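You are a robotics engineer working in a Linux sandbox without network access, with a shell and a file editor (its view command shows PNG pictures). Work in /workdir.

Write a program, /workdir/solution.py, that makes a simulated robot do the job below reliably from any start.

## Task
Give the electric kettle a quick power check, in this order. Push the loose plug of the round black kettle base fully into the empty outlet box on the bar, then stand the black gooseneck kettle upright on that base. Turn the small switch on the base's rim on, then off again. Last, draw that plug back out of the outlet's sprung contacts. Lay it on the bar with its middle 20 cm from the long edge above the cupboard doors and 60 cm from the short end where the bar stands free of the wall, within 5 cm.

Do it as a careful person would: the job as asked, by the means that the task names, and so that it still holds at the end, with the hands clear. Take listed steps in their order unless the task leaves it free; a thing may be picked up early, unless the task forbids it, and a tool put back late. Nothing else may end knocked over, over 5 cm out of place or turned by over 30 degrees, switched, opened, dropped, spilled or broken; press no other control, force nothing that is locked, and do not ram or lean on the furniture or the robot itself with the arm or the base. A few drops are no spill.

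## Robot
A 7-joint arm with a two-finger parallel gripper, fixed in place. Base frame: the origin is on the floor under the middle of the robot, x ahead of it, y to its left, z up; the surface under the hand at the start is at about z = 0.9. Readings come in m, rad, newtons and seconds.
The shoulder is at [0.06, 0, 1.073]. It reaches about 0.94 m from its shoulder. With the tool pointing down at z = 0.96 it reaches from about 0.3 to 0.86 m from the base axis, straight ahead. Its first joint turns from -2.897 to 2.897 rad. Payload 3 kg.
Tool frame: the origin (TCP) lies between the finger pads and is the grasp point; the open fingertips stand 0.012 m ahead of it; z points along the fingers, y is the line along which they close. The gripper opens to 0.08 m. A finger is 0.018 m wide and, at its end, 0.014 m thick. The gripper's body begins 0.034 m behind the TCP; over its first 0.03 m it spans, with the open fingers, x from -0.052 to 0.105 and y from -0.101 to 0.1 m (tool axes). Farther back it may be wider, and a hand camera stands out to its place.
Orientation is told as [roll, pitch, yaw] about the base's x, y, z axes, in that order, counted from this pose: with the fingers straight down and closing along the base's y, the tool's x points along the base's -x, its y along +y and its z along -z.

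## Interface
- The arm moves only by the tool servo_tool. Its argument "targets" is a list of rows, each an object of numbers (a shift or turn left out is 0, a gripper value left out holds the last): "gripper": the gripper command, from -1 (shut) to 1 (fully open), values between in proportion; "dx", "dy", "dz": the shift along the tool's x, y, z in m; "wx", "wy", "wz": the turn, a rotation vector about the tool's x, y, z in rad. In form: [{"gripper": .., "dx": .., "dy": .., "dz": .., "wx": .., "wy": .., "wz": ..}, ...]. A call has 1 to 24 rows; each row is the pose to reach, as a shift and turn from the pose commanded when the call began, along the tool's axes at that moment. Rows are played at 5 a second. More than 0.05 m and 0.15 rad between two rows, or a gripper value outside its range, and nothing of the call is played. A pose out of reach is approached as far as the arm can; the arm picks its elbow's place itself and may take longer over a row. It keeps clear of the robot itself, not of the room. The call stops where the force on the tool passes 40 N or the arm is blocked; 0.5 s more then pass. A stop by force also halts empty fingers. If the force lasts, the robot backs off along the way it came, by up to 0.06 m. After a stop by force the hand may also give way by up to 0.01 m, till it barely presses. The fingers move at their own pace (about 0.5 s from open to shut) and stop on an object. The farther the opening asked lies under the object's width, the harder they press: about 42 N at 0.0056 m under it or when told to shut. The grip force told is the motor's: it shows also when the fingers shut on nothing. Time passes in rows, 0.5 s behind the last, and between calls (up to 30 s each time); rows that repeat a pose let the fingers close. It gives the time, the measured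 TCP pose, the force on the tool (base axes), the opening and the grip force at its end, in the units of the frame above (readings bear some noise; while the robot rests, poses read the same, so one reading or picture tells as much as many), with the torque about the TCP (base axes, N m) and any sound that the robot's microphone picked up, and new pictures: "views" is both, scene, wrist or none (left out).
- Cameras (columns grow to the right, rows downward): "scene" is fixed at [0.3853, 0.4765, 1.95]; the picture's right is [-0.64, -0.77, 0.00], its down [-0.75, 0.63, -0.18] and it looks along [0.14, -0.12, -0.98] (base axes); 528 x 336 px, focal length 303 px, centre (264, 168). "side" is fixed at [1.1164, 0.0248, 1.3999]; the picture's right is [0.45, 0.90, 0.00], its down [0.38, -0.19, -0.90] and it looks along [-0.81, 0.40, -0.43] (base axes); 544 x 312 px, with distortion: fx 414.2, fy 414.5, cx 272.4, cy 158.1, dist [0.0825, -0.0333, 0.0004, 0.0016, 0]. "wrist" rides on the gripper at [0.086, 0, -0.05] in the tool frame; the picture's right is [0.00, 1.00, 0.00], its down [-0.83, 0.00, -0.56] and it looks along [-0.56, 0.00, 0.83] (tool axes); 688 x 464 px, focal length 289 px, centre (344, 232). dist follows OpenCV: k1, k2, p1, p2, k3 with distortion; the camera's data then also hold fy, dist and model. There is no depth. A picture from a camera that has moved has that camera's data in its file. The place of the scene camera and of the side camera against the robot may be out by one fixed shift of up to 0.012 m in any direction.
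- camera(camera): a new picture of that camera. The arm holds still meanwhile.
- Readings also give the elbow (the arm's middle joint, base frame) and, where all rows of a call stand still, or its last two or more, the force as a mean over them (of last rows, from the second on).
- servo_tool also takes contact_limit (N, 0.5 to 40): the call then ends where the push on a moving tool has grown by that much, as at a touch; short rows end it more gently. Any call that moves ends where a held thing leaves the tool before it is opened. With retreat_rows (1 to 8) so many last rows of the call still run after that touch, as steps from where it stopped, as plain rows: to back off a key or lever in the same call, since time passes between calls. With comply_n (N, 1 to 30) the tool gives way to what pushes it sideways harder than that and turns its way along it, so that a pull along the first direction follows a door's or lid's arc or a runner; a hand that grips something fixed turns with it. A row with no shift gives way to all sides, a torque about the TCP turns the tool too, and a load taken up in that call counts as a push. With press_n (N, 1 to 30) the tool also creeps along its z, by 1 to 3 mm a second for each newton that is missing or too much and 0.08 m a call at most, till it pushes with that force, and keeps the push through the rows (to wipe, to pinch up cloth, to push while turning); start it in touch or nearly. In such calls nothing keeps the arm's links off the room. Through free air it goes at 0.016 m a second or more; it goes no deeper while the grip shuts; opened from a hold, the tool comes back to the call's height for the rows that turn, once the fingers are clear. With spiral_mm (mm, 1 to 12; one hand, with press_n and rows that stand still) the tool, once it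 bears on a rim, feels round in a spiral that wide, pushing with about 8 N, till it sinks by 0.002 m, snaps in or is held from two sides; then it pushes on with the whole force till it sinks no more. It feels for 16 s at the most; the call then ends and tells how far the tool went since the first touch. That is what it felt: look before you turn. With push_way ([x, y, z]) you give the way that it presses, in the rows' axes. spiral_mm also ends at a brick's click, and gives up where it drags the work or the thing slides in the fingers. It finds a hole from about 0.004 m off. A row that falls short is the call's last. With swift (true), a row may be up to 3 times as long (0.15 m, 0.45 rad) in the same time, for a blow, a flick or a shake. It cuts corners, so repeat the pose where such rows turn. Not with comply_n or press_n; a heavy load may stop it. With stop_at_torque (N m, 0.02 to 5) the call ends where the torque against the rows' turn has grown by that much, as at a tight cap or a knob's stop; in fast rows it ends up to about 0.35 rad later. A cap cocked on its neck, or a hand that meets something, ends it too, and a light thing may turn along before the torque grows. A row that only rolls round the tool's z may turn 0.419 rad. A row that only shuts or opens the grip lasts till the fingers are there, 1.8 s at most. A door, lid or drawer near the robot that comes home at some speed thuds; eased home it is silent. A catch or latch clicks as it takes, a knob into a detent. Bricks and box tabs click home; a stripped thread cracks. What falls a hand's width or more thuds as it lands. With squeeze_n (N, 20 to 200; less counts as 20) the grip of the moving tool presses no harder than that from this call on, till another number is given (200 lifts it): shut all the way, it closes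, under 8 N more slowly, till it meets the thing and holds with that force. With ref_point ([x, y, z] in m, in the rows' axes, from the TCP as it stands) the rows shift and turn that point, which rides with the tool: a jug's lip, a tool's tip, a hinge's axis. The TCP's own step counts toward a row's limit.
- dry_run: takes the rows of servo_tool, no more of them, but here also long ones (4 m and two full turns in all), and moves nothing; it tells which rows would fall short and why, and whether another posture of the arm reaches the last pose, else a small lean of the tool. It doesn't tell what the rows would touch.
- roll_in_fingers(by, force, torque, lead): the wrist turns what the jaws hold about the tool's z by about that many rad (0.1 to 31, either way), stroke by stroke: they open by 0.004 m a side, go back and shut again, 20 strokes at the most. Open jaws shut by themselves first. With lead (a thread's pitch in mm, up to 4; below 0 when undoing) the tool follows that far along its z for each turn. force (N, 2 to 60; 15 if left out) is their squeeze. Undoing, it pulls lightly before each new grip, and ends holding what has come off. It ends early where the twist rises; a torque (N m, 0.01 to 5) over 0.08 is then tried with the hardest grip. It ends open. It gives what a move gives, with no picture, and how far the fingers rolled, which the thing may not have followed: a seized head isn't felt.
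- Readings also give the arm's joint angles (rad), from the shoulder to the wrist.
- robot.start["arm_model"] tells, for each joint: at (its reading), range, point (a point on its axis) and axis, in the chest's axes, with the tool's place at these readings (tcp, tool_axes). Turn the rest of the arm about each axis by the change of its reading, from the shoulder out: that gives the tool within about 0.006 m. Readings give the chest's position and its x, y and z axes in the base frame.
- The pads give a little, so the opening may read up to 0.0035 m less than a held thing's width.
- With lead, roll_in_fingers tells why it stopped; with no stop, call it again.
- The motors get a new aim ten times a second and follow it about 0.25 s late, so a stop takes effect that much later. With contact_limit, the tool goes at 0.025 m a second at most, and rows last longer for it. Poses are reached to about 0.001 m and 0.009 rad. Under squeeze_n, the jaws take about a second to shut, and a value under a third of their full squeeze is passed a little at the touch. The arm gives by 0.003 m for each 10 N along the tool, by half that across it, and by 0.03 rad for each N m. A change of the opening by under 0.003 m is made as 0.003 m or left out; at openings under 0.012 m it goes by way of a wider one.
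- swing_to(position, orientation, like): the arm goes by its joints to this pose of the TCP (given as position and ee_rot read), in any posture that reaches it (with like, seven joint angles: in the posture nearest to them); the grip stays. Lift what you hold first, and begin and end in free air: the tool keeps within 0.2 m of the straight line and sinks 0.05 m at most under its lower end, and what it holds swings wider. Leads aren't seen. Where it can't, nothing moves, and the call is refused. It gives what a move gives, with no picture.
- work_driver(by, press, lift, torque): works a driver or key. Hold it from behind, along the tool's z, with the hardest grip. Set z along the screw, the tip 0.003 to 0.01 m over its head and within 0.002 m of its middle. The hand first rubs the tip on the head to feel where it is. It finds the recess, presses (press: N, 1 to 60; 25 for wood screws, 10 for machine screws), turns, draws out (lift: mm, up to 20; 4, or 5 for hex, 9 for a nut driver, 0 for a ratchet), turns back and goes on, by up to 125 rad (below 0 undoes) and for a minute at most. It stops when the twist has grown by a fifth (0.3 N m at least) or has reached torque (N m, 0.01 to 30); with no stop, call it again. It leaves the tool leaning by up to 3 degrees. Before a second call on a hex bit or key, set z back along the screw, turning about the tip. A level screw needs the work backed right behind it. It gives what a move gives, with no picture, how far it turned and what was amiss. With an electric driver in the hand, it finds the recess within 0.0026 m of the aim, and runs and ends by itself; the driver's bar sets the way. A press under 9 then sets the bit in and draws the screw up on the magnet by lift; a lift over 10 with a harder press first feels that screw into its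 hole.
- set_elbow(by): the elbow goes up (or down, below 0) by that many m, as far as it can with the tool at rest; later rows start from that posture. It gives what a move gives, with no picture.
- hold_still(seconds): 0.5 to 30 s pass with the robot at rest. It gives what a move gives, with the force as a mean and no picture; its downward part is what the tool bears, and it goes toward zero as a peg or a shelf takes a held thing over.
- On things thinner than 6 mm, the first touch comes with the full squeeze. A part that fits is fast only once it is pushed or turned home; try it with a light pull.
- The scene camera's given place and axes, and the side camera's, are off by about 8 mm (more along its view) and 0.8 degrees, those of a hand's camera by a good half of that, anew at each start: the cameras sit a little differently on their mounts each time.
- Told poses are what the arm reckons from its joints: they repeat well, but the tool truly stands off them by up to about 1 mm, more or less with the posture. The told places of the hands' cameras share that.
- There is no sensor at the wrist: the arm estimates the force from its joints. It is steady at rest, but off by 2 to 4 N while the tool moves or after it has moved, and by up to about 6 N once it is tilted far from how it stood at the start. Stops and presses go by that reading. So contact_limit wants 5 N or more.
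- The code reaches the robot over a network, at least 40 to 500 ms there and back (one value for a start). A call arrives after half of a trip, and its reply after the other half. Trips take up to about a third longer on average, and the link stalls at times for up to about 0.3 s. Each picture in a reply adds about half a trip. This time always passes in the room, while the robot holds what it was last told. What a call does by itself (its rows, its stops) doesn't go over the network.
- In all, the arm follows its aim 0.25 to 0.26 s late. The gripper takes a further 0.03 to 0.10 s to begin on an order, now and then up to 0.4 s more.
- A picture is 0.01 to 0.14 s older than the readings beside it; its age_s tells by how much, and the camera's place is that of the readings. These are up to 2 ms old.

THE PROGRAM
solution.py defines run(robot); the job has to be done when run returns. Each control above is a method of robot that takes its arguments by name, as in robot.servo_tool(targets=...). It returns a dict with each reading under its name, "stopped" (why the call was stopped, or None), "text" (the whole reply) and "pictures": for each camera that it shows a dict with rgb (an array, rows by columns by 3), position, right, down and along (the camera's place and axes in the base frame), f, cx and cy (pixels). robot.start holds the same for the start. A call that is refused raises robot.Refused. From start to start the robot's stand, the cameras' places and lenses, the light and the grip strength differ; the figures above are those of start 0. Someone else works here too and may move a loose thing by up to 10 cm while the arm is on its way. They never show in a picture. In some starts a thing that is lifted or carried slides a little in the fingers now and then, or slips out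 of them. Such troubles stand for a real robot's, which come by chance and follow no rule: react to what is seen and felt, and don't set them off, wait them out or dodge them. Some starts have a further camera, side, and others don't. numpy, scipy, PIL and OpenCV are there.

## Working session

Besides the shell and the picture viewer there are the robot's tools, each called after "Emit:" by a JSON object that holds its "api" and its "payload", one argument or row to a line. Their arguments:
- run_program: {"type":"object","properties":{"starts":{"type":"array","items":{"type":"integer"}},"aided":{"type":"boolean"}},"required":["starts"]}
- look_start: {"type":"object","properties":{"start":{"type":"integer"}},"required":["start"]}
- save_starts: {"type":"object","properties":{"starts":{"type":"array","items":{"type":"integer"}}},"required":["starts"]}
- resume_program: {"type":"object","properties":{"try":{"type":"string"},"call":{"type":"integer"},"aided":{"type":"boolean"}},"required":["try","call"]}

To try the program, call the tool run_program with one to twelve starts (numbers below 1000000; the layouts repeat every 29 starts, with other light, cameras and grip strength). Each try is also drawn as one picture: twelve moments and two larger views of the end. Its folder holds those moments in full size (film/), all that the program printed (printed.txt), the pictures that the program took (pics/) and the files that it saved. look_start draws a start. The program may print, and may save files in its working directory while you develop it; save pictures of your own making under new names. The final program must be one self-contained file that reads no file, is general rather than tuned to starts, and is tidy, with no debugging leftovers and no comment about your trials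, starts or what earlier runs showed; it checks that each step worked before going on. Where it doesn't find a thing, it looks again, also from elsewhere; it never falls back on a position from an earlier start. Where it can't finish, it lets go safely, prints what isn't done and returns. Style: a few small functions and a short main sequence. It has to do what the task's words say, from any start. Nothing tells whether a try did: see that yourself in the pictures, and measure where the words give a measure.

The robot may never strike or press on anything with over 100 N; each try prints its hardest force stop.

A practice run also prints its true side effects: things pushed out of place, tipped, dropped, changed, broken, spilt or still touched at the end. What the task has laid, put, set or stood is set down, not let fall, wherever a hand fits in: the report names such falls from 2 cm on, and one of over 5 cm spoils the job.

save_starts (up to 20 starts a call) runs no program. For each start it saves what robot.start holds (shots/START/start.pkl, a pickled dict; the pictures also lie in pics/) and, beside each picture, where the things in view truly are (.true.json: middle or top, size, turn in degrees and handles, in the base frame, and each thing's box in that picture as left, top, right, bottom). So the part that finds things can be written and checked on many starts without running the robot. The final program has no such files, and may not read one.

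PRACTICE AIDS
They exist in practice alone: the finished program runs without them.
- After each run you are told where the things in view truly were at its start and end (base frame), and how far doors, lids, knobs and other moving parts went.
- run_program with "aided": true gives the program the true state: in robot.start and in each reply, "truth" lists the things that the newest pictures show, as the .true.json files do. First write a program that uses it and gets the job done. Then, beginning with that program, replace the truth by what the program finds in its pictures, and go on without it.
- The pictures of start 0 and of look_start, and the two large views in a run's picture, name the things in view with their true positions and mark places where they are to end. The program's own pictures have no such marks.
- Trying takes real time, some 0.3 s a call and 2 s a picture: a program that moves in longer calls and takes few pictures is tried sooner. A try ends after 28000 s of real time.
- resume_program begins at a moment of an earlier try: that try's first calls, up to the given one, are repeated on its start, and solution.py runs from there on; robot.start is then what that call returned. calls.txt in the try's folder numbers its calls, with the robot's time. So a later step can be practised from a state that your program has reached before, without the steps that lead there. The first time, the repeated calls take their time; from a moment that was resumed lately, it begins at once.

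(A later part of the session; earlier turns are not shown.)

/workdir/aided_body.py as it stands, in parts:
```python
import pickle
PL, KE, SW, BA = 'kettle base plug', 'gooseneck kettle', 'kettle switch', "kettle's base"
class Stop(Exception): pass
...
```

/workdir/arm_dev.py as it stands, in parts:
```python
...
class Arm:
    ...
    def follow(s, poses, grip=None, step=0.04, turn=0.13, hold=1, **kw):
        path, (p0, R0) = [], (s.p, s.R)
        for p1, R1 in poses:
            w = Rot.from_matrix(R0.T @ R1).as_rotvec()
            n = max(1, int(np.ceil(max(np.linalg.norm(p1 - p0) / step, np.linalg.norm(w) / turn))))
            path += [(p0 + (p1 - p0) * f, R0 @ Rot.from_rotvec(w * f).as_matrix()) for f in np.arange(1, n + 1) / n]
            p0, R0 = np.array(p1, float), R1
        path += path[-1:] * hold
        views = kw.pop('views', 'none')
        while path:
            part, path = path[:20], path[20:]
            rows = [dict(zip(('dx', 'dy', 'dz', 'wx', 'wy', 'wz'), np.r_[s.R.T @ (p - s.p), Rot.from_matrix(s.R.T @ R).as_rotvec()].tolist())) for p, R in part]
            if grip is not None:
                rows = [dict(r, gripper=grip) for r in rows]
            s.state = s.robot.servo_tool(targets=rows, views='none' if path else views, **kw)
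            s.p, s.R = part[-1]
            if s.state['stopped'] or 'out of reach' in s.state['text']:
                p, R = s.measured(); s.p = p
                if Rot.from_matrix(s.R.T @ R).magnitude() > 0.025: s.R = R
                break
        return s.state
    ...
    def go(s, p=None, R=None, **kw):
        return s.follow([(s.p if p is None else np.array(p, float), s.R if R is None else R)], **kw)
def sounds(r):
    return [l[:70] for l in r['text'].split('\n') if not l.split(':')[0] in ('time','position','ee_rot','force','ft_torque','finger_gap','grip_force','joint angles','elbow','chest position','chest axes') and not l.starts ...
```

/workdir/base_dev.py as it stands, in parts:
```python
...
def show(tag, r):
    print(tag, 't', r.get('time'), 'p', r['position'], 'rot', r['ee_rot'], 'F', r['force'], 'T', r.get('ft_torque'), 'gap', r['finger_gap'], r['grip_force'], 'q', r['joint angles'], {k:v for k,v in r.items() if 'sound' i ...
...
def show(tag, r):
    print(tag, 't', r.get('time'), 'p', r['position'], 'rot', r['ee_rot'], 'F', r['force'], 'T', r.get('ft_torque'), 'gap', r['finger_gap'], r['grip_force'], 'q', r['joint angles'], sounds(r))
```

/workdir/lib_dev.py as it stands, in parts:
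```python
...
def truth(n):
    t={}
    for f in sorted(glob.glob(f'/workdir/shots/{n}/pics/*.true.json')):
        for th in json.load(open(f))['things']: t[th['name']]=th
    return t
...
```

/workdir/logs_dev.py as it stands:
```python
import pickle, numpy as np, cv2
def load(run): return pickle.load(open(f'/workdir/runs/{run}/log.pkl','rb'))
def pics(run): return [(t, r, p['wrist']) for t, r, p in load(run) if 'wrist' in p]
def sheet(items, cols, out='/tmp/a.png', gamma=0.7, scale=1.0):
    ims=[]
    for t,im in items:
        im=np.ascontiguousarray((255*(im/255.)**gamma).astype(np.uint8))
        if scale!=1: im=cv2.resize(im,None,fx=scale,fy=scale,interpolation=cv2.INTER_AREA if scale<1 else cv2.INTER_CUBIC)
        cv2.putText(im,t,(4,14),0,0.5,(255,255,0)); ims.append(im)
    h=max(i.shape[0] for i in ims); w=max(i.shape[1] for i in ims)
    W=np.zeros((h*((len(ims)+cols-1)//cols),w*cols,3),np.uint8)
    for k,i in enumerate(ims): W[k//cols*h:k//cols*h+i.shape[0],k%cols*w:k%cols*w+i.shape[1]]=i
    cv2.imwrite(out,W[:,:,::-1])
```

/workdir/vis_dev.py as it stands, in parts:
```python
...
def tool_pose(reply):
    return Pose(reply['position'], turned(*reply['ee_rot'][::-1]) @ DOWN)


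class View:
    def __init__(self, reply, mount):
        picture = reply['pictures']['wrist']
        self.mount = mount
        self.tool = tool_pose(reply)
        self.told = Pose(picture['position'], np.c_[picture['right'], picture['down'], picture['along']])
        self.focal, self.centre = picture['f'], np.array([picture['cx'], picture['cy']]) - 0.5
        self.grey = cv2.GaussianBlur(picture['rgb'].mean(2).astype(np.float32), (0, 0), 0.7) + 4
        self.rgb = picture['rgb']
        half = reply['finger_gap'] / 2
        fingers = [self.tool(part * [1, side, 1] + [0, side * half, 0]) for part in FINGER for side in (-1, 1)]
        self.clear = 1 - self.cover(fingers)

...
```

```bash
cd /workdir; cat > final.py <<'EOF'
"""Power check of a kettle: plug in, kettle on its base, switch on and off, unplug, lay the plug down.

All things are found with the wrist camera: the outlet by its two holes, which also calibrate that camera,
and the black things by fitting the outlines of simple solid models to their silhouettes.
"""
import itertools
from collections import namedtuple
from types import SimpleNamespace

import cv2
import numpy as np
from numpy.linalg import norm
from scipy.ndimage import map_coordinates
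from scipy.optimize import least_squares
from scipy.spatial.transform import Rotation

BAR = 0.9
SURVEY_HEIGHT, CLEAR_HEIGHT = 1.37, 1.2
FROM_LONG_EDGE, FROM_SHORT_END = 0.2, 0.6
ATTEMPTS = 4
UP = np.array([0.0, 0.0, 1.0])


class Setback(Exception):
    """Something did not go as it should; the step has to begin again."""


def require(condition, otherwise):
    if not condition:
        raise Setback(otherwise)


# Geometry

class Pose:
    """A place p and axes R. Calling it maps points from its own frame to the outer one."""

    def __init__(self, p=(0, 0, 0), R=np.eye(3)):
        self.p, self.R = np.array(p, float), R

    def __call__(self, points):
        return np.asarray(points) @ self.R.T + self.p

    def __matmul__(self, other):
        return Pose(self(other.p), self.R @ other.R)

    def __add__(self, shift):
        return Pose(self.p + shift, self.R)

    def inverse(self):
        return Pose(-self.p @ self.R, self.R.T)

    def moved(self, twist):
        return self @ Pose(twist[:3], Rotation.from_rotvec(twist[3:]).as_matrix())

    def twist_to(self, other):
        step = self.inverse() @ other
        return np.r_[step.p, Rotation.from_matrix(step.R).as_rotvec()]

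    def backed(self, distance):
        return self + self.R[:, 2] * -distance


def turned(yaw=0.0, pitch=0.0, roll=0.0):
    return Rotation.from_euler('xyz', [roll, pitch, yaw]).as_matrix()


def heading(vector):
    return np.arctan2(vector[1], vector[0])


def way(yaw):
    return np.array([np.cos(yaw), np.sin(yaw), 0.0])


def lean(yaw=0.0, degrees=0.0):
    """Tool axes: the fingers point down and lean toward yaw, with the camera on the lower side."""
    return turned(yaw, -np.radians(degrees)) @ np.diag([-1.0, 1.0, -1.0])


def lean_over(yaw, degrees):
    """The same with the camera on the upper side."""
    return lean(yaw + np.pi, -degrees)


def tool_pose(reply):
    return Pose(reply['position'], turned(*reply['ee_rot'][::-1]) @ lean())


def camera_pose(picture):
    return Pose(picture['position'], np.c_[picture['right'], picture['down'], picture['along']])


# Shapes: lists of convex parts, each a cloud of points

def box(x, y, z):
    return np.array(list(itertools.product(x, y, z)))


def rounded(half, radius, middle=(0, 0, 0)):
    ball = np.array([turned(a, b)[:, 0] for a in np.arange(16) * np.pi / 8 for b in np.arange(-4, 5) * np.pi / 8])
    return middle + ball * radius + np.sign(ball.round(6) + 1e-9) * (np.array(half) - radius)


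def lathe(*profile):
    ring = np.array([way(a) for a in np.arange(48) * np.pi / 24])
    return np.concatenate([ring * radius + UP * z for radius, z in profile])


def tube(*knots):
    balls = [rounded([radius] * 3, radius, (x, 0, z)) for x, z, radius in knots]
    return [np.r_[a, b] for a, b in zip(balls, balls[1:])]


FINGER = [box((-0.012, 0.012), (-0.002, 0.018), (-0.009, 0.014)),
          np.r_[box((-0.012, 0.012), (0.003, 0.018), [0]), box((-0.014, 0.014), (0.01, 0.032), [-0.04])]]

# Outlet: the origin is between the holes, x points out of the face.
HOLE_HEIGHT, HOLE_SPACING = 0.062, 0.019
HOLES = box([0], (-HOLE_SPACING / 2, HOLE_SPACING / 2), [0])
SEAT = Pose((0.013, 0, 0), turned(pitch=np.pi / 2))
PULL_GRIP = Pose((0.016, 0, 0.011), lean_over(np.pi, 15))

# Plug: the origin is the middle of the body, x points to the cord, the pins point along -z.
PLUG_BODY = [rounded((0.020, 0.018, 0.012), 0.0066)]
PLUG_NECK = tube((0.018, 0.002, 0.0056), (0.029, 0.002, 0.0056))
PLUG_WIDTH, PIN_LENGTH = 0.036, 0.019
PLUG_GRIP = Pose((0, 0, 0.0055), lean(0, 30))

# Base: the origin is on the bar under its middle, x points to the switch.
DISC = [lathe((0.082, 0.001), (0.083, 0.022))]
SWITCH = [box((0.075, 0.1175), (-0.029, 0.029), (0.0, 0.0095)), box((0.088, 0.126), (-0.0125, 0.0125), (0.0225, 0.0265))]
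PLATE_HEIGHT = 0.018
SWITCH_TOUCH = Pose((0.118, 0, 0.0424), lean(np.pi, 30))
SWITCH_GRIP = Pose((0.117, 0, 0.0285), lean(np.pi, 32))
SWITCH_HINGE, SWITCH_THROW = Pose((0.092, 0, 0.025)), np.radians(15)

# Kettle: the origin is the middle of its foot, x points to the spout.
BELLY = [(0.070, 0.002), (0.0708, 0.02), (0.0695, 0.031), (0.0662, 0.044), (0.0573, 0.074), (0.0477, 0.104),
         (0.0441, 0.129), (0.0419, 0.149)]
POT = [lathe(*BELLY[:4]), *(lathe(*BELLY[i:i + 2]) for i in range(3, 7)),
       lathe((0.043, 0.146), (0.043, 0.152), (0.01, 0.159)), lathe((0.0141, 0.165), (0.0141, 0.174))]
HANDLE = tube((-0.115, 0.042, 0.010), (-0.112, 0.088, 0.0124), (-0.103, 0.124, 0.010))
SPOUT = tube((0.090, 0.03, 0.005), (0.101, 0.089, 0.0045), (0.1095, 0.132, 0.004), (0.134, 0.133, 0.0035))
KETTLE_GRIP = Pose((-0.0885, 0, 0.098), lean_over(0, 80))

# core: the part that is fitted first; waist and radius: its dark patch as seen from above;
# rests: how it can lie on the bar; slack: how freely a fit may shift and turn it; seeds: headings tried.
Thing = namedtuple('Thing', 'name shape core waist radius rests slack seeds')
STANDING = [0.01, 0.01, 0.0005, 0, 0, 0.2]
BASE = Thing('base', DISC + SWITCH, DISC, 0.015, 0.078, [Pose()], STANDING, 1)
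KETTLE = Thing('kettle', POT + HANDLE + SPOUT, POT, 0.04, 0.06, [Pose()], STANDING, 1)
PLUG = Thing('plug', PLUG_BODY + PLUG_NECK, PLUG_BODY, 0.03, 0.016,
             [Pose(UP * 0.031), Pose(UP * 0.027, turned(pitch=0.5))], [0.01, 0.01, 0.003, 0.05, 0.2, 0.2], 3)


# Seeing

class View:
    """A wrist picture. All views share one mount: the correction of the camera's told pose."""

    def __init__(self, reply, mount):
        picture = reply['pictures']['wrist']
        self.mount, self.told = mount, camera_pose(picture)
        self.focal, self.centre = picture['f'], np.array([picture['cx'], picture['cy']]) - 0.5
        self.grey = cv2.GaussianBlur(picture['rgb'].mean(2).astype(np.float32), (0, 0), 0.7) + 4
        tool, half = tool_pose(reply), reply['finger_gap'] / 2
        self.clear = 1 - self.cover([tool((part + [0, half, 0]) * [1, side, 1]) for part in FINGER for side in (-1, 1)])

    def camera(self):
        return self.told.moved(self.mount)

    def project(self, points):
        seen = self.camera().inverse()(points)
        return seen[..., :2] / np.maximum(seen[..., 2:], 5e-3) * self.focal + self.centre

    def on_level(self, pixels, z):
        camera = self.camera()
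        rays = np.c_[(pixels - self.centre) / self.focal, np.ones(len(pixels))] @ camera.R.T
        return camera.p + rays * (z - camera.p[2]) / np.minimum(rays[:, 2:], -1e-3)

    def cover(self, parts):
        mask = np.zeros(self.grey.shape, np.float32)
        for part in parts:
            cv2.fillConvexPoly(mask, cv2.convexHull(self.project(part).round().astype(np.int32)), 1)
        return mask


def sample(image, pixels):
    return map_coordinates(image, [pixels[..., 1], pixels[..., 0]], order=1)


def dark_dots(view):
    """Pixel centres of the dark dots on a light ground that could be an outlet's holes."""
    around = cv2.morphologyEx(view.grey, cv2.MORPH_CLOSE, np.ones((19, 19)))
    depth = (1 - view.grey / around) * (around > 0.6 * np.percentile(view.grey, 80)) * view.clear
    depth -= np.clip(0.08 / (view.told.p[2] - BAR - HOLE_HEIGHT), 0.17, 0.4)
    _, labels, stats, centres = cv2.connectedComponentsWithStats((depth > 0).astype(np.uint8))
    distance = norm(view.on_level(centres, BAR + HOLE_HEIGHT) - view.camera().p, axis=1)
    size = stats[:, 2:4].max(1) * distance / view.focal
    dots = []
    for label in np.flatnonzero((size > 0.002) & (size < 0.013)):
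        rows, columns = np.nonzero(labels == label)
        dots.append(np.average([columns, rows], axis=1, weights=depth[rows, columns]))
    return np.reshape(dots, (-1, 2))


def hole_pairs(view):
    """Pairs of dots spaced like the holes, each with the outlet's pose that it stands for."""
    dots = dark_dots(view)
    places = view.on_level(dots, BAR + HOLE_HEIGHT)
    for i, j in itertools.permutations(range(len(dots)), 2):
        span = places[j] - places[i]
        if abs(norm(span) - HOLE_SPACING) < 0.003 and np.cross(span, UP) @ (view.told.p - places[i]) > 0:
            yield dots[[i, j]], Pose(places[[i, j]].mean(0), turned(heading(span) - np.pi / 2))


def sightings_of(outlet, pairs):
    def distance(pair):
        return norm(outlet.twist_to(pair[1]) / ([0.03] * 3 + [0.35] * 3))

    nearest = {view: min(found, key=distance) for view, found in pairs.items() if found}
    return {view: pair[0] for view, pair in nearest.items() if distance(pair) < 1}


def find_outlet(views, least):
    """The empty outlet, if so many views agree on it. Adjusts the camera's mount to what they show."""
    pairs = {view: list(hole_pairs(view)) for view in views}
    guesses = [pair[1] for view in views[::-1] for pair in pairs[view]]
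    guess = max(guesses, key=lambda pose: len(sightings_of(pose, pairs)), default=None)
    sightings, mount = sightings_of(guess, pairs), views[0].mount
    require(len(sightings) >= least, 'the empty outlet was not found')

    def misfit(x):
        mount[:] = x[:6]
        holes = Pose(x[6:9], turned(x[9]))(HOLES)
        errors = [(view.project(holes) - dots).ravel() for view, dots in sightings.items()]
        return np.concatenate(errors + [x[:6] * 40, [(x[8] - BAR - HOLE_HEIGHT) * 400]])

    x = np.r_[mount, guess.p, heading(guess.R[:, 0])]
    for scale in (5, 0.7):
        x = least_squares(misfit, x, loss='cauchy', f_scale=scale, x_scale=0.01).x
    mount[:] = x[:6]
    return Pose(x[6:9], turned(x[9]))


def placed(shape, pose):
    return [pose(part) for part in shape]


def outline(view, parts, hidden):
    """Points on the parts' silhouette that nothing hides, with their outward normals in the picture."""
    points, normals = [], []
    for part in parts:
        pixels = view.project(part)
        loop = cv2.convexHull(pixels.astype(np.float32), returnPoints=False)[:, 0]
        loop = np.r_[loop, loop[0]]
        sides = np.diff(pixels[loop], axis=0)
        lengths = norm(sides, axis=1) + 1e-9
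        ends = np.cumsum(lengths)
        along = np.arange(0, ends[-1], max(2.5, ends[-1] / 200))
        side = np.searchsorted(ends, along)
        back = ((ends[side] - along) / lengths[side])[:, None]
        points.append(part[loop[side]] * back + part[loop[side + 1]] * (1 - back))
        normals.append(sides[side, ::-1] * [1, -1] / lengths[side, None])
    points, normals = np.concatenate(points), np.concatenate(normals)
    keep = sample(view.clear * (1 - view.cover([*parts, *hidden])), view.project(points) + 2 * normals) > 0.7
    return points[keep], normals[keep]


def edges(view, parts, reach, hidden):
    """For each outline point, the dark-to-light edge within reach (pixels), and whether it is a clear one."""
    points, normals = outline(view, parts, hidden)
    steps = np.arange(-reach - 2, reach + 2.1, 0.5)
    pixels = view.project(points)
    profiles = sample(view.grey, pixels[:, None] + steps[:, None] * normals[:, None]) + 1
    rise = np.log(profiles[:, 8:] / profiles[:, :-8])
    best = np.argmax(rise * (1 - 0.4 * np.abs(steps[4:-4]) / reach), axis=1)
    window = np.take_along_axis(profiles, best[:, None] + np.arange(9), axis=1)
    slope = np.maximum(np.diff(window), 0) ** 2 + 1e-9
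    offsets = steps[best] + 0.25 + 0.5 * (slope * np.arange(8)).sum(1) / slope.sum(1)
    return points, normals, pixels + offsets[:, None] * normals, window[:, -1] > 1.15 * window[:, 0]


def match(views, shape, pose, hidden=(), within=1.5):
    """The share of the outline that lies on an edge."""
    hits = []
    for view in views:
        points, _, found, clear = edges(view, placed(shape, pose), 2 * within, hidden)
        hits.extend(clear & (norm(found - view.project(points), axis=1) < within))
    return np.sum(hits) / max(len(hits), 30)


def fit(views, shape, pose, slack, hidden=(), reaches=(12, 8, 4, 3)):
    """The pose near the given one that lays the outline on the edges."""
    x = np.zeros(6)
    for reach in reaches:
        now = pose.moved(x * slack)
        marks = [edges(view, placed(shape, now), reach, hidden) for view in views]

        def misfit(x):
            move = pose.moved(x * slack) @ now.inverse()
            errors = np.concatenate([((view.project(move(points)) - found) * normals).sum(1) * clear
                                     for view, (points, normals, found, clear) in zip(views, marks)])
            return np.r_[np.arctan(errors * 3 / reach) * reach / 3, x]

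        x = least_squares(misfit, x, method='lm', max_nfev=40).x
    return pose.moved(x * slack)


CELL = 0.005
GRID = np.stack(np.meshgrid(np.arange(-0.1, 1.1, CELL), np.arange(-1.1, 1.2, CELL), [0], indexing='ij'), -1)[:, :, 0]


def plan(views, z):
    """A map of the log brightness on the level z, masked where no view shows it."""
    layers = []
    for view in views:
        pixels = view.project(GRID + UP * z)
        layers.append(np.ma.array(np.log(sample(view.grey, pixels) + 1), mask=sample(view.clear, pixels) < 0.99))
    return np.ma.median(np.ma.stack(layers), axis=0)


def blur(image, kernel):
    weight = cv2.filter2D(1.0 - np.ma.getmaskarray(image), -1, kernel / kernel.sum())
    return np.ma.array(cv2.filter2D(image.filled(0), -1, kernel / kernel.sum()), mask=weight < 0.6) / weight


def dark_spots(views, thing, near, within):
    """The places on the bar with the clearest dark patches of the thing's size."""
    light = plan(views, BAR + thing.waist)
    size = int(thing.radius / CELL) + 6
    beyond = np.hypot(*np.ogrid[-size:size + 1, -size:size + 1]) * CELL - thing.radius
    score = (blur(light, (beyond > 0.01) & (beyond < 0.025)) - blur(light, beyond < 0)).filled(0)
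    score *= norm(GRID[..., :2] - near[:2], axis=2) < within
    for _ in range(3):
        spot = GRID.reshape(-1, 3)[score.argmax()]
        if score.max() > 0.2:
            yield spot + UP * BAR
        score *= norm(GRID - spot, axis=2) > 1.5 * thing.radius


def find(views, thing, near, within):
    """The pose of a thing that rests on the bar, or None."""
    poses = []
    for spot, rest in itertools.product(dark_spots(views, thing, near, within), thing.rests):
        pose = fit(views, thing.core, Pose(spot) @ rest, [0.02, 0.02, 0, 0, 0, 0], reaches=(20, 10, 5))
        turns = [Pose(pose.p, turned(yaw) @ pose.R) for yaw in np.arange(24) * np.pi / 12]
        turns.sort(key=lambda turn: -match(views, thing.shape, turn, within=3))
        poses += [fit(views, thing.shape, turn, thing.slack) for turn in turns[:thing.seeds]]
    best = max(poses, key=lambda pose: match(views, thing.shape, pose), default=None)
    return best if best and match(views, thing.shape, best) > 0.7 else None


def find_long_edge(light, on_bar):
    """The bar's edge between the robot and a point on the bar; x points into the bar."""
    slope = np.stack([cv2.Sobel(light, -1, *order, ksize=5) for order in ((0, 1), (1, 0))], -1)
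    steep = norm(np.nan_to_num(slope), axis=2) > 10
    places, slopes = GRID[steep], slope[steep] / norm(slope[steep], axis=1)[:, None]
    lines = []
    for yaw in heading(on_bar) + np.radians(np.arange(-80, 80, 0.25)):
        depth = places @ way(yaw)
        along = (slopes @ way(yaw)[:2] > 0.95) & (depth > 0.05) & (depth < on_bar @ way(yaw) - 0.05)
        votes = np.convolve(np.bincount((depth[along] / CELL).astype(int), minlength=3), [1, 2, 1], 'same')
        lines.append((votes.max(), yaw, (votes.argmax() + 0.5) * CELL))
    votes, yaw, depth = max(lines)
    require(votes > 100, 'the long edge of the bar was not found')
    return Pose(way(yaw) * depth + UP * BAR, turned(yaw))


def find_goal(views, on_bar):
    """The plug's last place, measured from the corner where the light bar top ends over the dark floor."""
    light = plan(views, BAR).filled(np.nan)
    edge = find_long_edge(light, on_bar)
    along = np.arange(-1.2, 1.2, CELL)
    strip = sample(light, (edge(box([0.02], along, [0])) - GRID[0, 0])[:, 1::-1] / CELL)
    strip[strip == 0] = np.nan
    total = np.cumsum(np.nan_to_num(strip - np.nanpercentile(strip, 75) + 0.9))
    dark_before, dark_after = total[0] - total.min(), total.max() - total[-1]
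    require(max(dark_before, dark_after) > 5, 'the free end of the bar was not found')
    end, inward = (total.argmin(), 1) if dark_before > dark_after else (total.argmax(), -1)
    return edge([FROM_LONG_EDGE, along[end] + inward * FROM_SHORT_END, 0])


# Moving

class Arm:
    def __init__(self, robot):
        self.robot, self.mount, self.heard = robot, np.zeros(6), ''
        self.note(robot.start)
        self.lens = self.pose.inverse() @ camera_pose(robot.start['pictures']['wrist'])

    def note(self, reply):
        self.reply, self.pose, self.gap = reply, tool_pose(reply), reply['finger_gap']
        self.heard += ''.join(line for line in reply['text'].splitlines() if line.startswith('heard'))
        return not reply['stopped'] and 'out of reach' not in reply['text']

    def stay(self, rows, **options):
        grip = {'gripper': options.pop('grip')} if 'grip' in options else {}
        self.note(self.robot.servo_tool(targets=[{'dx': 0.0, **grip}] * rows, **options))

    def try_move(self, target, step=0.04, turn=0.13, **options):
        """Goes straight toward the target and tells whether nothing stopped it."""
        while True:
            twist = self.pose.twist_to(target)
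            count = int(max(norm(twist[:3]) / step, norm(twist[3:]) / turn)) + 1
            rows = [dict(zip(('dx', 'dy', 'dz', 'wx', 'wy', 'wz'), (twist * min(i / count, 1)).tolist()))
                    for i in range(1, count + 2)]
            free = self.note(self.robot.servo_tool(targets=rows[:24], **options))
            if not free or len(rows) <= 24:
                return free

    def move(self, target, **options):
        require(self.try_move(target, **options), f'the arm fell short ({self.reply["stopped"] or "out of reach"})')

    def swing(self, target, wrist=None):
        """Goes by the joints, to a posture with the elbow up; wrist gives the last three joints roughly."""
        azimuth, angles = heading(target.p), Rotation.from_matrix(target.R @ lean()).as_euler('xyz')
        wrist = wrist or (0.0, 1.4, (azimuth - angles[2] + 3.9) % (2 * np.pi) - 3.9)
        reply = self.robot.swing_to(position=target.p.tolist(), orientation=angles.tolist(),
                                    like=[float(angle) for angle in (azimuth, 0.2, 0.0, 1.8, *wrist)])
        require(self.note(reply) and reply['elbow'][2] > CLEAR_HEIGHT, 'the arm did not reach a safe posture')

    def shut(self, **options):
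        self.stay(4, grip=-1, **options)

    def open(self, gap=0.08):
        for _ in range(3):
            self.stay(3, grip=gap / 0.04 - 1, squeeze_n=200)
            if self.gap > gap - 0.004:
                return
        raise Setback('the fingers did not open')

    def view(self):
        self.stay(1, views='wrist')
        return View(self.reply, self.mount)

    def look_at(self, point, axes, height):
        """A view centred on the point, with the tool at that height."""
        camera = Pose(UP * height, axes) @ self.lens
        centre = camera.p + camera.R[:, 2] * (point[2] - camera.p[2]) / camera.R[2, 2]
        self.try_move(Pose(UP * height + point - centre, axes))
        require(not self.reply['stopped'], 'the arm met something on its way')
        return self.view()

    def withdraw(self):
        """Backs out along the fingers, rises clear of everything and stands the open hand upright."""
        if self.pose.p[2] < CLEAR_HEIGHT - 0.1:
            self.move(self.pose.backed(0.07))
        azimuth, radius, height = heading(self.pose.p), norm(self.pose.p[:2]), max(self.pose.p[2], CLEAR_HEIGHT)
        steeper = Rotation.from_rotvec(np.cross(UP, self.pose.R[:, 2]) * 0.3).as_matrix()
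        self.move(Pose(way(azimuth) * min(radius, 0.7) + UP * height, steeper @ self.pose.R))
        self.open()
        self.swing(Pose(way(azimuth) * np.clip(radius, 0.45, 0.6) + UP * height, lean(azimuth)))

    def let_go(self):
        """Sets down whatever the hand still holds and gets clear."""
        loaded = self.reply['force'][2] < -7
        if loaded or (self.gap > 0.02 and self.reply['grip_force'] > 10):
            self.try_move(self.pose + UP * (BAR + 0.025 - self.pose.p[2]), step=0.004, contact_limit=8)
        self.open(0.08 if loaded else 0.06)
        self.withdraw()


# Skills

def locate(arm, thing, guess):
    """Finds a thing anew round its last place; failing that, in a wider ring from higher up and other sides."""
    tilt = np.clip((norm(guess[:2]) - 0.68) * 100, -10, 25)
    for height, within, turns in ((1.16, 0.05, (-0.4, 0.4)), (1.24, 0.22, (0.7, 0, -0.7))):
        views = [arm.look_at(guess, lean(heading(guess) + turn, tilt), height) for turn in turns]
        pose = find(views, thing, guess, within)
        if pose:
            return pose, views
    raise Setback(f'the {thing.name} was not found')


def approach(arm, thing, pose, grip, views):
    """Brings the open fingers round a thing, aiming anew from close by, and checks that it is still there."""
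    arm.move((pose @ grip).backed(0.08), step=0.025)
    view = arm.view()
    pose = fit([*views, view], thing.shape, pose, thing.slack, reaches=(6, 4, 3))
    require(match([view], thing.core, pose, within=3) > 0.5, f'the {thing.name} has moved')
    arm.move(pose @ grip, step=0.005, contact_limit=8)
    require(match([arm.view()], thing.core, pose, within=6) > 0.5, f'the {thing.name} has moved')
    return pose


def in_hand(arm, view, thing, grip):
    """The tool's pose in the frame of the held thing, which may have slid or turned between the fingers."""
    slack = [0.004, 0.002, 0.004, 0.01, 0.08, 0.01]
    seeds = [arm.pose @ Pose(R=turned(pitch=pitch)) @ grip.inverse() for pitch in (0, -0.06, 0.06, -0.12, 0.12)]
    poses = [fit([view], thing.core, seed, slack, reaches=(16, 10, 6, 4, 3)) for seed in seeds]
    pose = max(poses, key=lambda pose: match([view], thing.core, pose))
    return pose.inverse() @ arm.pose if match([view], thing.core, pose) > 0.5 else grip


def require_plug(arm):
    require(abs(arm.gap - PLUG_WIDTH) < 0.005, 'the plug is not in the fingers')


def take_plug(arm, scene):
    plug, views = locate(arm, PLUG, scene.plug.p)
    scene.plug = plug
    arm.open(0.064)
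    arm.move(Pose(arm.pose.p, lean(heading(arm.pose.p) + 0.4)))
    scene.plug = approach(arm, PLUG, plug, PLUG_GRIP, views)
    arm.shut()
    require_plug(arm)
    arm.move(arm.pose + UP * 0.025, step=0.01)


def carry_plug(arm, target):
    """Carries the plug low over the bar, turning it with the hand upright, away from the outlet's face."""
    start, end = ((heading(-pose.R[:, 1]) - np.pi) % (2 * np.pi) for pose in (arm.pose, target))
    middle = (arm.pose.p + target.p) / 2
    arm.move(Pose([*middle[:2], BAR + 0.076], lean((start + end) / 2 - np.pi / 2)), step=0.02)
    arm.move(target, step=0.02)
    require_plug(arm)


def lay_plug(arm, scene, spot):
    """Sets the held plug down on its pins, with the cord toward the base."""
    yaw = heading(scene.outlet.R[:, 1] * np.sign((scene.base.p - spot) @ scene.outlet.R[:, 1]))
    over = Pose([*spot[:2], BAR + 0.058], lean(yaw, 32))
    carry_plug(arm, over)
    scene.plug = Pose([*spot[:2], BAR + 0.03])
    require(not arm.try_move(over + UP * -0.035, step=0.003, contact_limit=5), 'the plug did not touch the bar')
    arm.open(0.06)
    arm.withdraw()


def insert(arm, scene):
    """Lines the held plug up with the holes and pushes it home; tells whether it snapped in."""
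    out, grip = scene.outlet.R[:, 0], PLUG_GRIP
    for clearance in (0.02, 0.006, 0.005):
        view = arm.view()
        require_plug(arm)
        if clearance == 0.02:
            scene.outlet = find_outlet(scene.views + [view], 4)
        grip = in_hand(arm, view, PLUG, grip)
        home = scene.outlet @ SEAT @ grip
        arm.move(home + out * (PIN_LENGTH + clearance), step=0.01)
    arm.heard = ''
    if arm.try_move(home + out * (PIN_LENGTH - 0.005), step=0.002, contact_limit=8):
        arm.try_move(home + out * -0.012, step=0.003, contact_limit=33)
    else:
        arm.stay(3, press_n=30, spiral_mm=4, push_way=(-out @ arm.pose.R).tolist())
    if 'snap' not in arm.heard:
        arm.move(arm.pose + out * 0.04, step=0.004)
    return 'snap' in arm.heard


def seated_plug(view, scene):
    """Checks that the plug sits in the outlet."""
    seat = scene.outlet @ SEAT
    plug = fit([view], PLUG.core, seat, [0.002, 0.002, 0.002, 0, 0, 0], reaches=(6, 4, 3))
    require(match([view], PLUG.core, plug) > 0.5 and norm(plug.p - seat.p) < 0.005, 'the plug is not in the outlet')


def set_kettle(arm, place, grip):
    """Carries the held kettle to over a place, levels it, lowers it until the place bears it and lets go."""
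    for height in (0.022, 0.012):
        arm.move(place @ grip + UP * height, step=0.012)
        grip = in_hand(arm, arm.view(), KETTLE, grip)
    arm.move(place @ grip + UP * 0.008, step=0.005)
    arm.try_move(place @ grip + UP * -0.008, step=0.002, contact_limit=8)
    arm.open()


# The steps of the job

def survey(arm, scene):
    """Finds the outlet, the base, the kettle, the plug and the plug's last place."""
    arm.move(Pose([*arm.pose.p[:2], SURVEY_HEIGHT], arm.pose.R))
    shift, scene.views = next(scene.sweeps), []
    for azimuth, radius, yaw, tilt in ((1.0, 0.45, 1.0, -12), (0.5, 0.4, 0.3, -5), (0.0, 0.42, -0.1, -15),
                                       (-0.45, 0.45, -0.9, -15), (0.35, 0.55, 1.2, -10)):
        arm.move(Pose(way(azimuth + shift) * radius + UP * SURVEY_HEIGHT, lean(yaw + shift, tilt)))
        scene.views.append(arm.view())
    overview, outlet = scene.views[:], find_outlet(scene.views, 2)
    for turn, tilt, height in ((0.7, 15, 1.1), (0.1, 0, 1.08), (-0.5, 20, 1.06)):
        scene.views.append(arm.look_at(outlet.p, lean(heading(-outlet.R[:, 0]) + turn, tilt), height))
    scene.outlet = find_outlet(scene.views, 4)
    scene.base, scene.kettle = (find(overview, thing, np.zeros(3), 1.05) for thing in (BASE, KETTLE))
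    require(scene.base and scene.kettle, 'the kettle or its base was not found')
    scene.plug = find(overview, PLUG, scene.base.p, 0.36)
    require(scene.plug, 'the plug was not found')
    scene.goal = find_goal(overview, scene.base.p)


def plug_in(arm, scene):
    take_plug(arm, scene)
    spot = scene.plug.p
    carry_plug(arm, scene.outlet @ SEAT @ PLUG_GRIP + scene.outlet.R[:, 0] * 0.05)
    if not any(insert(arm, scene) for _ in range(2)):
        lay_plug(arm, scene, spot)
        raise Setback('the plug did not go in')
    arm.open(0.06)
    arm.move(arm.pose.backed(0.03))
    seated_plug(arm.view(), scene)
    arm.withdraw()


def stand_kettle(arm, scene):
    scene.base, scene.base_views = locate(arm, BASE, scene.base.p)
    scene.kettle, views = locate(arm, KETTLE, scene.kettle.p)
    arm.swing(scene.kettle @ Pose((-0.22, 0, 0.25), lean_over(0, 65)), wrist=(2.0, 0.9, 0.55))
    scene.kettle = approach(arm, KETTLE, scene.kettle, KETTLE_GRIP, views)
    arm.shut()
    arm.move(arm.pose + UP * 0.04, step=0.005)
    grip = in_hand(arm, arm.view(), KETTLE, KETTLE_GRIP)
    require(arm.reply['force'][2] < -6, 'the kettle is not in the hand')
    place = Pose(scene.base.p + UP * PLATE_HEIGHT, turned(heading(scene.base.p) + 0.62))
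    set_kettle(arm, place, grip)
    arm.move(arm.pose.backed(0.05))
    views = [arm.view()]
    arm.withdraw()
    views += [arm.look_at(place.p, lean(heading(place.p) + turn, 10), 1.18) for turn in (0.3, -0.8)]
    scene.kettle = fit(views, KETTLE.shape, place, [0.01, 0.01, 0.003, 0.05, 0.05, 0.1], placed(BASE.shape, scene.base))
    scene.base = fit(views, BASE.shape, scene.base, BASE.slack, placed(KETTLE.shape, scene.kettle))
    require(norm((scene.kettle.p - scene.base.p)[:2]) < 0.008 and scene.kettle.R[2, 2] > np.cos(0.05),
            'the kettle does not stand upright on the middle of its base')


def switch_on(arm, scene):
    arm.shut()
    arm.move((scene.base @ SWITCH_TOUCH).backed(0.09))
    arm.move(scene.base @ SWITCH_TOUCH + UP * 0.008, step=0.015)
    arm.heard = ''
    for depth in (0.008, 0.012):
        if 'click' not in arm.heard:
            arm.try_move(scene.base @ SWITCH_TOUCH + UP * -depth, step=0.002, contact_limit=28)
    arm.move(scene.base @ SWITCH_TOUCH + UP * 0.015)
    require('click' in arm.heard, 'the switch did not click')


def switch_off(arm, scene):
    """Pinches the switch's paddle and turns it back up about its hinge."""
    grip, hinge = scene.base @ SWITCH_GRIP, scene.base @ SWITCH_HINGE
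    arm.open(0.048)
    arm.move(grip.backed(0.025))
    arm.heard = ''
    arm.move(grip, step=0.01)
    arm.shut(squeeze_n=30)
    for share in (0.5, 1.0, 1.25):
        if 'click' not in arm.heard:
            arm.move(hinge @ Pose(R=turned(pitch=-SWITCH_THROW * share)) @ hinge.inverse() @ grip, turn=0.04)
    arm.open(0.048)
    require('click' in arm.heard, 'the switch did not click back')
    arm.withdraw()


def unplug(arm, scene):
    grip, out = scene.outlet @ PULL_GRIP, scene.outlet.R[:, 0]
    arm.swing(Pose(grip.p + out * 0.07 + UP * 0.25, grip.R))
    arm.open(0.06)
    arm.move(grip.backed(0.1))
    arm.move(grip.backed(0.025))
    arm.move(grip, step=0.004, contact_limit=8)
    arm.shut()
    require_plug(arm)
    arm.heard = ''
    arm.move(arm.pose + out * 0.035, step=0.003)
    require('pop' in arm.heard, 'the plug did not come out')
    scene.plug = scene.outlet @ SEAT + out * 0.035


def put_plug_away(arm, scene):
    if arm.gap > 0.05:
        take_plug(arm, scene)
    lay_plug(arm, scene, scene.goal)
    scene.plug, _ = locate(arm, PLUG, scene.plug.p)
    require(norm((scene.plug.p - scene.goal)[:2]) < 0.035, 'the plug lies too far from its place')


STEPS = [('finding the things', survey), ('plugging in', plug_in), ('standing the kettle on its base', stand_kettle),
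         ('switching on', switch_on), ('switching off', switch_off), ('unplugging', unplug),
         ('laying the plug down', put_plug_away)]


def carry_out(step, arm, scene):
    """Runs a step until its checks hold; after a setback the hand lets go and gets clear first."""
    for attempt in range(2 * ATTEMPTS):
        try:
            if attempt % 2:
                arm.let_go()
            else:
                step(arm, scene)
                return True
        except (Setback, arm.robot.Refused) as reason:
            print(f'Setback: {reason}')
    return False


def run(robot):
    arm, scene = Arm(robot), SimpleNamespace(sweeps=itertools.cycle((0.0, -0.25, 0.25)))
    for index, (_, step) in enumerate(STEPS):
        if not carry_out(step, arm, scene):
            print('Not done:', ', '.join(name for name, _ in STEPS[index:]))
            return
    print('The power check is done.')
EOF
python3 -c "import final"; wc final.py
cat > /tmp/t2.py <<'EOF'
import sys; sys.path.insert(0,'/workdir')
from logs_dev import *
from final import *
np.set_printoptions(precision=1,suppress=True,linewidth=200)
RUNS=['016_start3','016_start4','014_start5']+['017_start%d'%i for i in range(6,12)]
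def views(run):
    m=np.zeros(6); out=[]
    for t,r,p in pics(run):
        v=View(dict(r,pictures={'wrist':p}),m); v.tag=t; v.tool=tool_pose(r); v.truth={x['name']:x for x in r.get('truth',[])}; v.rgb=p['rgb']; out.append(v)
    return out,m
def first(vs,name): return next(v.truth[name] for v in vs if name in v.truth)
def tag(vs,t,k=0): return [v for v in vs if v.tag==t][k]
if __name__=='__main__':
  for run in RUNS:
    vs,m=views(run); face=np.array(first(vs,'socket')['centre'])-[0.011,0,0]
    o0=find_outlet(vs[1:6],2); o1=find_outlet(vs[1:8],4); m1=m.copy(); o2=find_outlet(vs[1:8]+[tag(vs,'front')],4)
    print(run,(o0.p-face)*1e3,(o1.p-face)*1e3,(o2.p-face)*1e3,np.degrees(heading(-o2.R[:,0])).round(1),m1*1e3,m*1e3)
    b=find(vs[1:6],BASE,np.zeros(3),1.05); print('   goal',(find_goal(vs[1:6],b.p)-face+[0.235,0.09,0.062])*1e3)
EOF
python3 /tmp/t2.py
```

```text
  702  3809 31243 final.py
016_start3 [1.3 1.9 0.1] [ 0.2 -0.2 -0. ] [ 0.2 -0.1 -0.8] 0.1 [5.2 1.3 8.7 1.  2.1 0. ] [ 5.1  0.6  8.9  0.6  2.7 -0.3]
   goal [ 1.8 -3.5  0. ]
016_start4 [ 1.5 -1.4  0. ] [ 0.4 -0.6  0. ] [ 0.2 -0.2 -1.1] 0.1 [-1.7 -1.1 12.4 -2.6 11.1 -5.4] [-1.3 -2.5 13.7 -4.4 11.  -5.9]
   goal [ 1.4 -3.1  0. ]
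014_start5 [ 1.9  0.6 -0. ] [ 1.   0.1 -0.2] [ 0.9 -0.2 -1.4] -0.0 [ 0.8  1.9  2.8 -2.5  4.6 -3.7] [ 0.5  0.7  4.1 -3.5  4.8 -3.4]
   goal [1.6 1.8 0. ]
017_start6 [-2.  -1.3 -0. ] [-1.4 -1.1 -0.2] [-1.3 -0.8  0. ] 0.0 [ 1.3  4.5 -5.2  2.6 -1.2  0.9] [ 1.7  4.6 -4.7  2.1 -1.9  0.8]
   goal [-1.3 -7.6  0. ]
017_start7 [-0.2  0.2  0.1] [0.  0.5 0.1] [ 0.   0.8 -0.3] 0.2 [-1.1 -2.3  9.3  1.7  4.5  6.3] [-0.8 -2.8  9.7  1.   4.4  6.1]
   goal [ 1.3 -3.   0. ]
017_start8 [ 0.2 -1.2  0.1] [ 0.1 -0.3 -0.1] [-0.   0.3 -0.9] 0.0 [ 0.6  3.4  7.   3.   5.7 -6.1] [ 1.2  2.2  8.1  1.2  5.4 -6.8]
   goal [-2.9 -4.3  0. ]
017_start9 [-1.5  0.2  0. ] [-0.   1.2 -0.1] [-0.   0.6 -0.5] -0.0 [-0.3  0.1  0.7  4.8 10.5  0.3] [-1.  -0.1  0.8  5.3 11.1  0.7]
   goal [-1.5 -2.2  0. ]
017_start10 [0.4 1.2 0. ] [ 0.5  0.8 -0.1] [ 0.5  0.1 -1.9] 0.0 [ 2.1  3.6  4.2  1.1 -4.3 -6.3] [ 1.5  2.   6.1 -0.  -4.  -5.6]
   goal [ 1.3 -3.1  0. ]
017_start11 [ 1.4 -1.2 -0. ] [-0.6  0.6 -0.2] [-0.8  1.2 -0.8] 0.3 [ -4.1   2.2  -4.6   5.4   7.1 -11.1] [ -3.5   1.3  -3.8   4.    6.8 -11.7]
   goal [-3.2 -3.6  0. ]
```

```bash
cd /workdir; cp /tmp/t2.py fin_dev.py; python3 -c "import final; print('ok')"; cat > /tmp/t3.py <<'EOF'
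import sys,time; sys.path.insert(0,'/workdir')
from fin_dev import *
PL, KE, BA = 'kettle base plug', 'gooseneck kettle', "kettle's base"
for run in RUNS:
    vs,m=views(run); o=find_outlet(vs[1:8]+[tag(vs,'front')],4)
    plug=find([tag(vs,'plug'),vs[5]],PLUG,np.array(first(vs,PL)['centre']),0.05)
    pre,at=tag(vs,'pre'),tag(vs,'at')
    p2=fit([tag(vs,'plug'),vs[5],pre],PLUG.shape,plug,PLUG.slack,reaches=(6,4,3))
    s=f"{run} plug {(p2.p-first(vs,PL)['centre'])*1e3} {np.degrees(Rotation.from_matrix(p2.R).as_euler('xyz'))} pre {match([pre],PLUG.core,p2,within=3):.2f} at {match([at],PLUG.core,p2,within=6):.2f}"
    s+=' off1cm %.2f %.2f'%(match([pre],PLUG.core,p2+[.01,0,0],within=3),match([at],PLUG.core,p2+[.01,0,0],within=6))
    print(s)
    g=PLUG_GRIP
    for t in('front','near'):
        v=tag(vs,t); t0=time.time(); g=in_hand(SimpleNamespace(pose=v.tool),v,PLUG,g); p=v.tool@g.inverse()
        print('   ',t,(p([0,0,-.010])-v.truth[PL]['centre'])*1e3,np.degrees(Rotation.from_matrix(p.R@turned(np.pi,np.pi/2).T).as_rotvec()),v.truth[PL]['tilt'],'%.2f'%match([v],PLUG.core,p),'%.1fs'%(time.time()-t0),end='')
    v=tag(vs,'back'); seat=o@SEAT; p=fit([v], PLUG.core, seat, [0.002, 0.002, 0.002, 0, 0, 0], reaches=(6, 4, 3)); print('  seat',(p.p-seat.p)*1e3,'%.2f'%match([v],PLUG.core,p))
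    try:
        kv=[v for v in vs if v.tag=='ket']; k=find(kv,KETTLE,np.array(first(vs,KE)['centre']),0.05); pre,at=tag(vs,'kpre'),tag(vs,'kat')
        k2=fit(kv+[pre],KETTLE.shape,k,KETTLE.slack,reaches=(6,4,3))
        print('    kettle',(k2([.007,0,.075])-first(vs,KE)['centre'])*1e3,f"pre {match([pre],POT,k2,within=3):.2f} at {match([at],POT,k2,within=6):.2f}",' off1cm %.2f %.2f'%(match([pre],POT,k2+[.01,0,0],within=3),match([at],POT,k2+[.01,0,0],within=6)))
        g=KETTLE_GRIP
        for t in('klift','kover','kdown'):
            v=tag(vs,t); t0=time.time(); g=in_hand(SimpleNamespace(pose=v.tool),v,KETTLE,g); p=v.tool@g.inverse()
            print('   ',t,(p([.007,0,.075])-v.truth[KE]['centre'])*1e3,np.degrees(Rotation.from_matrix(p.R).as_euler('xyz'))[:2],v.truth[KE]['tilt'],'%.2f'%match([v],POT,p),'%.1fs'%(time.time()-t0),end='')
        print()
    except Exception as e: print('   ',repr(e))
EOF
python3 /tmp/t3.py
```

```text
ok
016_start3 plug [ 0.5 -0.7  9.1] [ 0.1  1.3 89.5] pre 0.97 at 0.99 off1cm 0.29 0.59
    front [ 1.8 -0.  -0.6] [-0.1 -2.3  0. ] 91 1.00 0.1s    near [ 2.2 -0.3 -1.2] [-0.2 -3.4 -0.1] 91 1.00 0.1s  seat [ 1.4  0.5 -0.3] 0.91
    kettle [ 0.6 -0.5 -1.2] pre 0.86 at 0.79  off1cm 0.25 0.30
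    klift [ 1.  -0.2 -1.8] [0.  1.1] 1 0.71 0.9s    kover [ 0.1  0.4 -0.7] [0.  0.3] 1 0.70 0.7s    kdown [ 0.9  0.6 -1.1] [ 0.1 -0.8] 0 0.67 0.6s
016_start4 plug [0.2 0.1 8.8] [-0.1  1.4 89.7] pre 0.97 at 0.87 off1cm 0.30 0.59
    front [ 3.  -0.8  0.7] [ 0.2 -6.5  0.3] 91 0.99 0.2s    near [ 2.3 -0.6  0.4] [ 0.  -6.4 -0.3] 91 0.98 0.2s  seat [ 1.6 -0.1  0.1] 0.90
    kettle [ 0.1 -0.3 -1.1] pre 0.82 at 0.76  off1cm 0.16 0.21
    klift [-0.1  0.2 -1.7] [0.1 0.4] 1 0.69 0.7s    kover [ 0.6  1.7 -1.2] [0.  0.3] 1 0.66 0.9s    kdown [ 0.4  0.7 -0.6] [-0.1 -1.1] 0 0.70 0.6s
014_start5 plug [1.3 0.7 7.9] [ 0.2  1.2 89.5] pre 0.98 at 0.98 off1cm 0.32 0.51
    front [ 2.  -0.5 -1.2] [-0.3 -0.8 -0.2] 91 1.00 0.1s    near [ 2.  -0.6 -1.3] [-0.5 -1.2 -0.2] 91 1.00 0.1s  seat [ 1.1 -0.1  0.6] 0.90
    kettle [ 1.   0.4 -0.9] pre 0.88 at 0.90  off1cm 0.17 0.19
    IndexError('list index out of range')
017_start6 plug [-0.9 -0.1  9.4] [ 0.7 -0.8 90. ] pre 0.96 at 0.96 off1cm 0.30 0.58
    front [-1.2 -0.3  1.5] [ 0.2  0.  -0.3] 91 1.00 0.1s    near [-0.  -1.2  1.9] [-0.1 -4.9 -0.4] 91 1.00 0.1s  seat [0.6 0.3 1. ] 0.90
    kettle [-0.5 -1.3 -0.5] pre 0.86 at 0.83  off1cm 0.24 0.29
    klift [-0.3 -1.6 -0.6] [0.3 2.1] 1 0.74 0.5s    kover [-1.3 -0.1  0.1] [0.1 1.3] 2 0.80 0.4s    kdown [-0.8 -0.1 -0.7] [ 0.2 -0.1] 1 0.80 0.4s
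017_start7 plug [0.5 1.  9.2] [-0.6  1.4 89.4] pre 0.99 at 0.84 off1cm 0.33 0.58
    front [ 2.5 -0.6  0.1] [ 0.1 -4.   0.2] 91 0.99 0.2s    near [ 2.5  0.3 -0. ] [-0.  -2.8 -0.2] 91 0.97 0.2s  seat [ 2.  -0.4 -0.2] 0.96
    kettle [ 0.7  0.6 -0.5] pre 0.84 at 0.77  off1cm 0.16 0.26
    klift [1.  1.1 0.2] [-0.2  0.9] 1 0.69 0.5s    kover [ 1.4  2.6 -0.7] [-0.6  0.6] 1 0.74 0.4s    kdown [ 1.5  2.2 -0.2] [-0.5 -0.5] 0 0.74 0.4s
017_start8 plug [ 0.2 -0.2  9. ] [ 0.1  0.7 89.8] pre 0.97 at 1.00 off1cm 0.30 0.62
    front [ 0.4  0.1 -0.3] [-0.2  1.2 -0.3] 91 1.00 0.2s    near [-0.1  0.2 -0.5] [-0.3  1.8 -0.3] 91 1.00 0.2s  seat [0.9 0.2 0.7] 0.93
    kettle [-0.  -0.3 -1.1] pre 0.83 at 0.77  off1cm 0.26 0.25
    klift [ 0.4 -1.4 -1.7] [0.1 1. ] 0 0.72 0.5s    kover [ 0.4  1.6 -1.1] [-1.8  5.4] 6 0.70 0.4s    kdown [ 0.6  1.5 -0.5] [-1.8  2.6] 3 0.73 0.6s
017_start9 plug [0.7 1.4 9.5] [ 0.3  1.  90. ] pre 0.98 at 0.98 off1cm 0.30 0.48
    front [0.4 0.9 0.1] [-0.1  1.  -0.4] 91 1.00 0.2s    near [-0.4  0.1 -0.4] [-0.2  1.6 -0.5] 91 1.00 0.1s  seat [1.3 0.4 0.3] 0.93
    kettle [ 0.7  0.9 -0.4] pre 0.84 at 0.76  off1cm 0.15 0.22
    klift [ 0.7  1.2 -0.3] [-0.2  2.2] 2 0.75 0.4s    kover [ 0.8  2.5 -0.4] [-0.2  1.6] 2 0.80 0.6s    kdown [ 1.4  2.8 -0.5] [-0.4 -0.3] 0 0.81 0.7s
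017_start10 plug [1.  0.2 8.5] [ 0.1  1.2 89.8] pre 0.97 at 0.95 off1cm 0.29 0.55
    front [ 0.7 -0.  -1.2] [-0.4 -0.5 -0.4] 91 1.00 0.2s    near [ 0.7  0.7 -1.6] [-0.3 -1.1 -0.4] 91 1.00 0.2s  seat [1.2 0.2 0.5] 0.94
    kettle [ 0.7  0.1 -1.5] pre 0.84 at 0.77  off1cm 0.20 0.24
    klift [ 0.2  0.5 -1.3] [-0.1  1.9] 1 0.69 0.8s    kover [ 0.4  1.6 -1.2] [-1.6  3.5] 4 0.73 0.8s    kdown [ 1.4  1.3 -1.9] [-1.1  1.4] 2 0.70 0.8s
017_start11 plug [-0.5  0.1  9.4] [ 0.   0.8 90. ] pre 0.97 at 0.89 off1cm 0.31 0.46
    front [-0.4  0.8  0.3] [-0.2 -1.3 -0.5] 91 1.00 0.1s    near [-0.3  0.2 -0.3] [-0.3 -2.2 -0.3] 90 1.00 0.1s  seat [1.  0.4 0.7] 0.92
    kettle [-1.1  0.6 -0.4] pre 0.83 at 0.73  off1cm 0.10 0.19
    klift [-0.6  0.   0.2] [-0.5  1.8] 1 0.77 0.5s    kover [0.4 2.2 0.7] [-0.3  1.1] 1 0.81 0.5s    kdown [-0.2  2.1  0.9] [-0.4 -0.5] 0 0.80 0.6s
```

```bash
cd /workdir; cat > /tmp/t4.py <<'EOF'
import sys,time; sys.path.insert(0,'/workdir')
from fin_dev import *
items=[]
for run in RUNS[:8]:
    vs,m=views(run)
    for t in('front','near'):
        v=tag(vs,t); items.append((run+t,v.rgb[205:390,264:424]))
sheet(items,6,scale=1.7,gamma=0.9)
EOF
python3 /tmp/t4.py
```

```text
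(no output)
```

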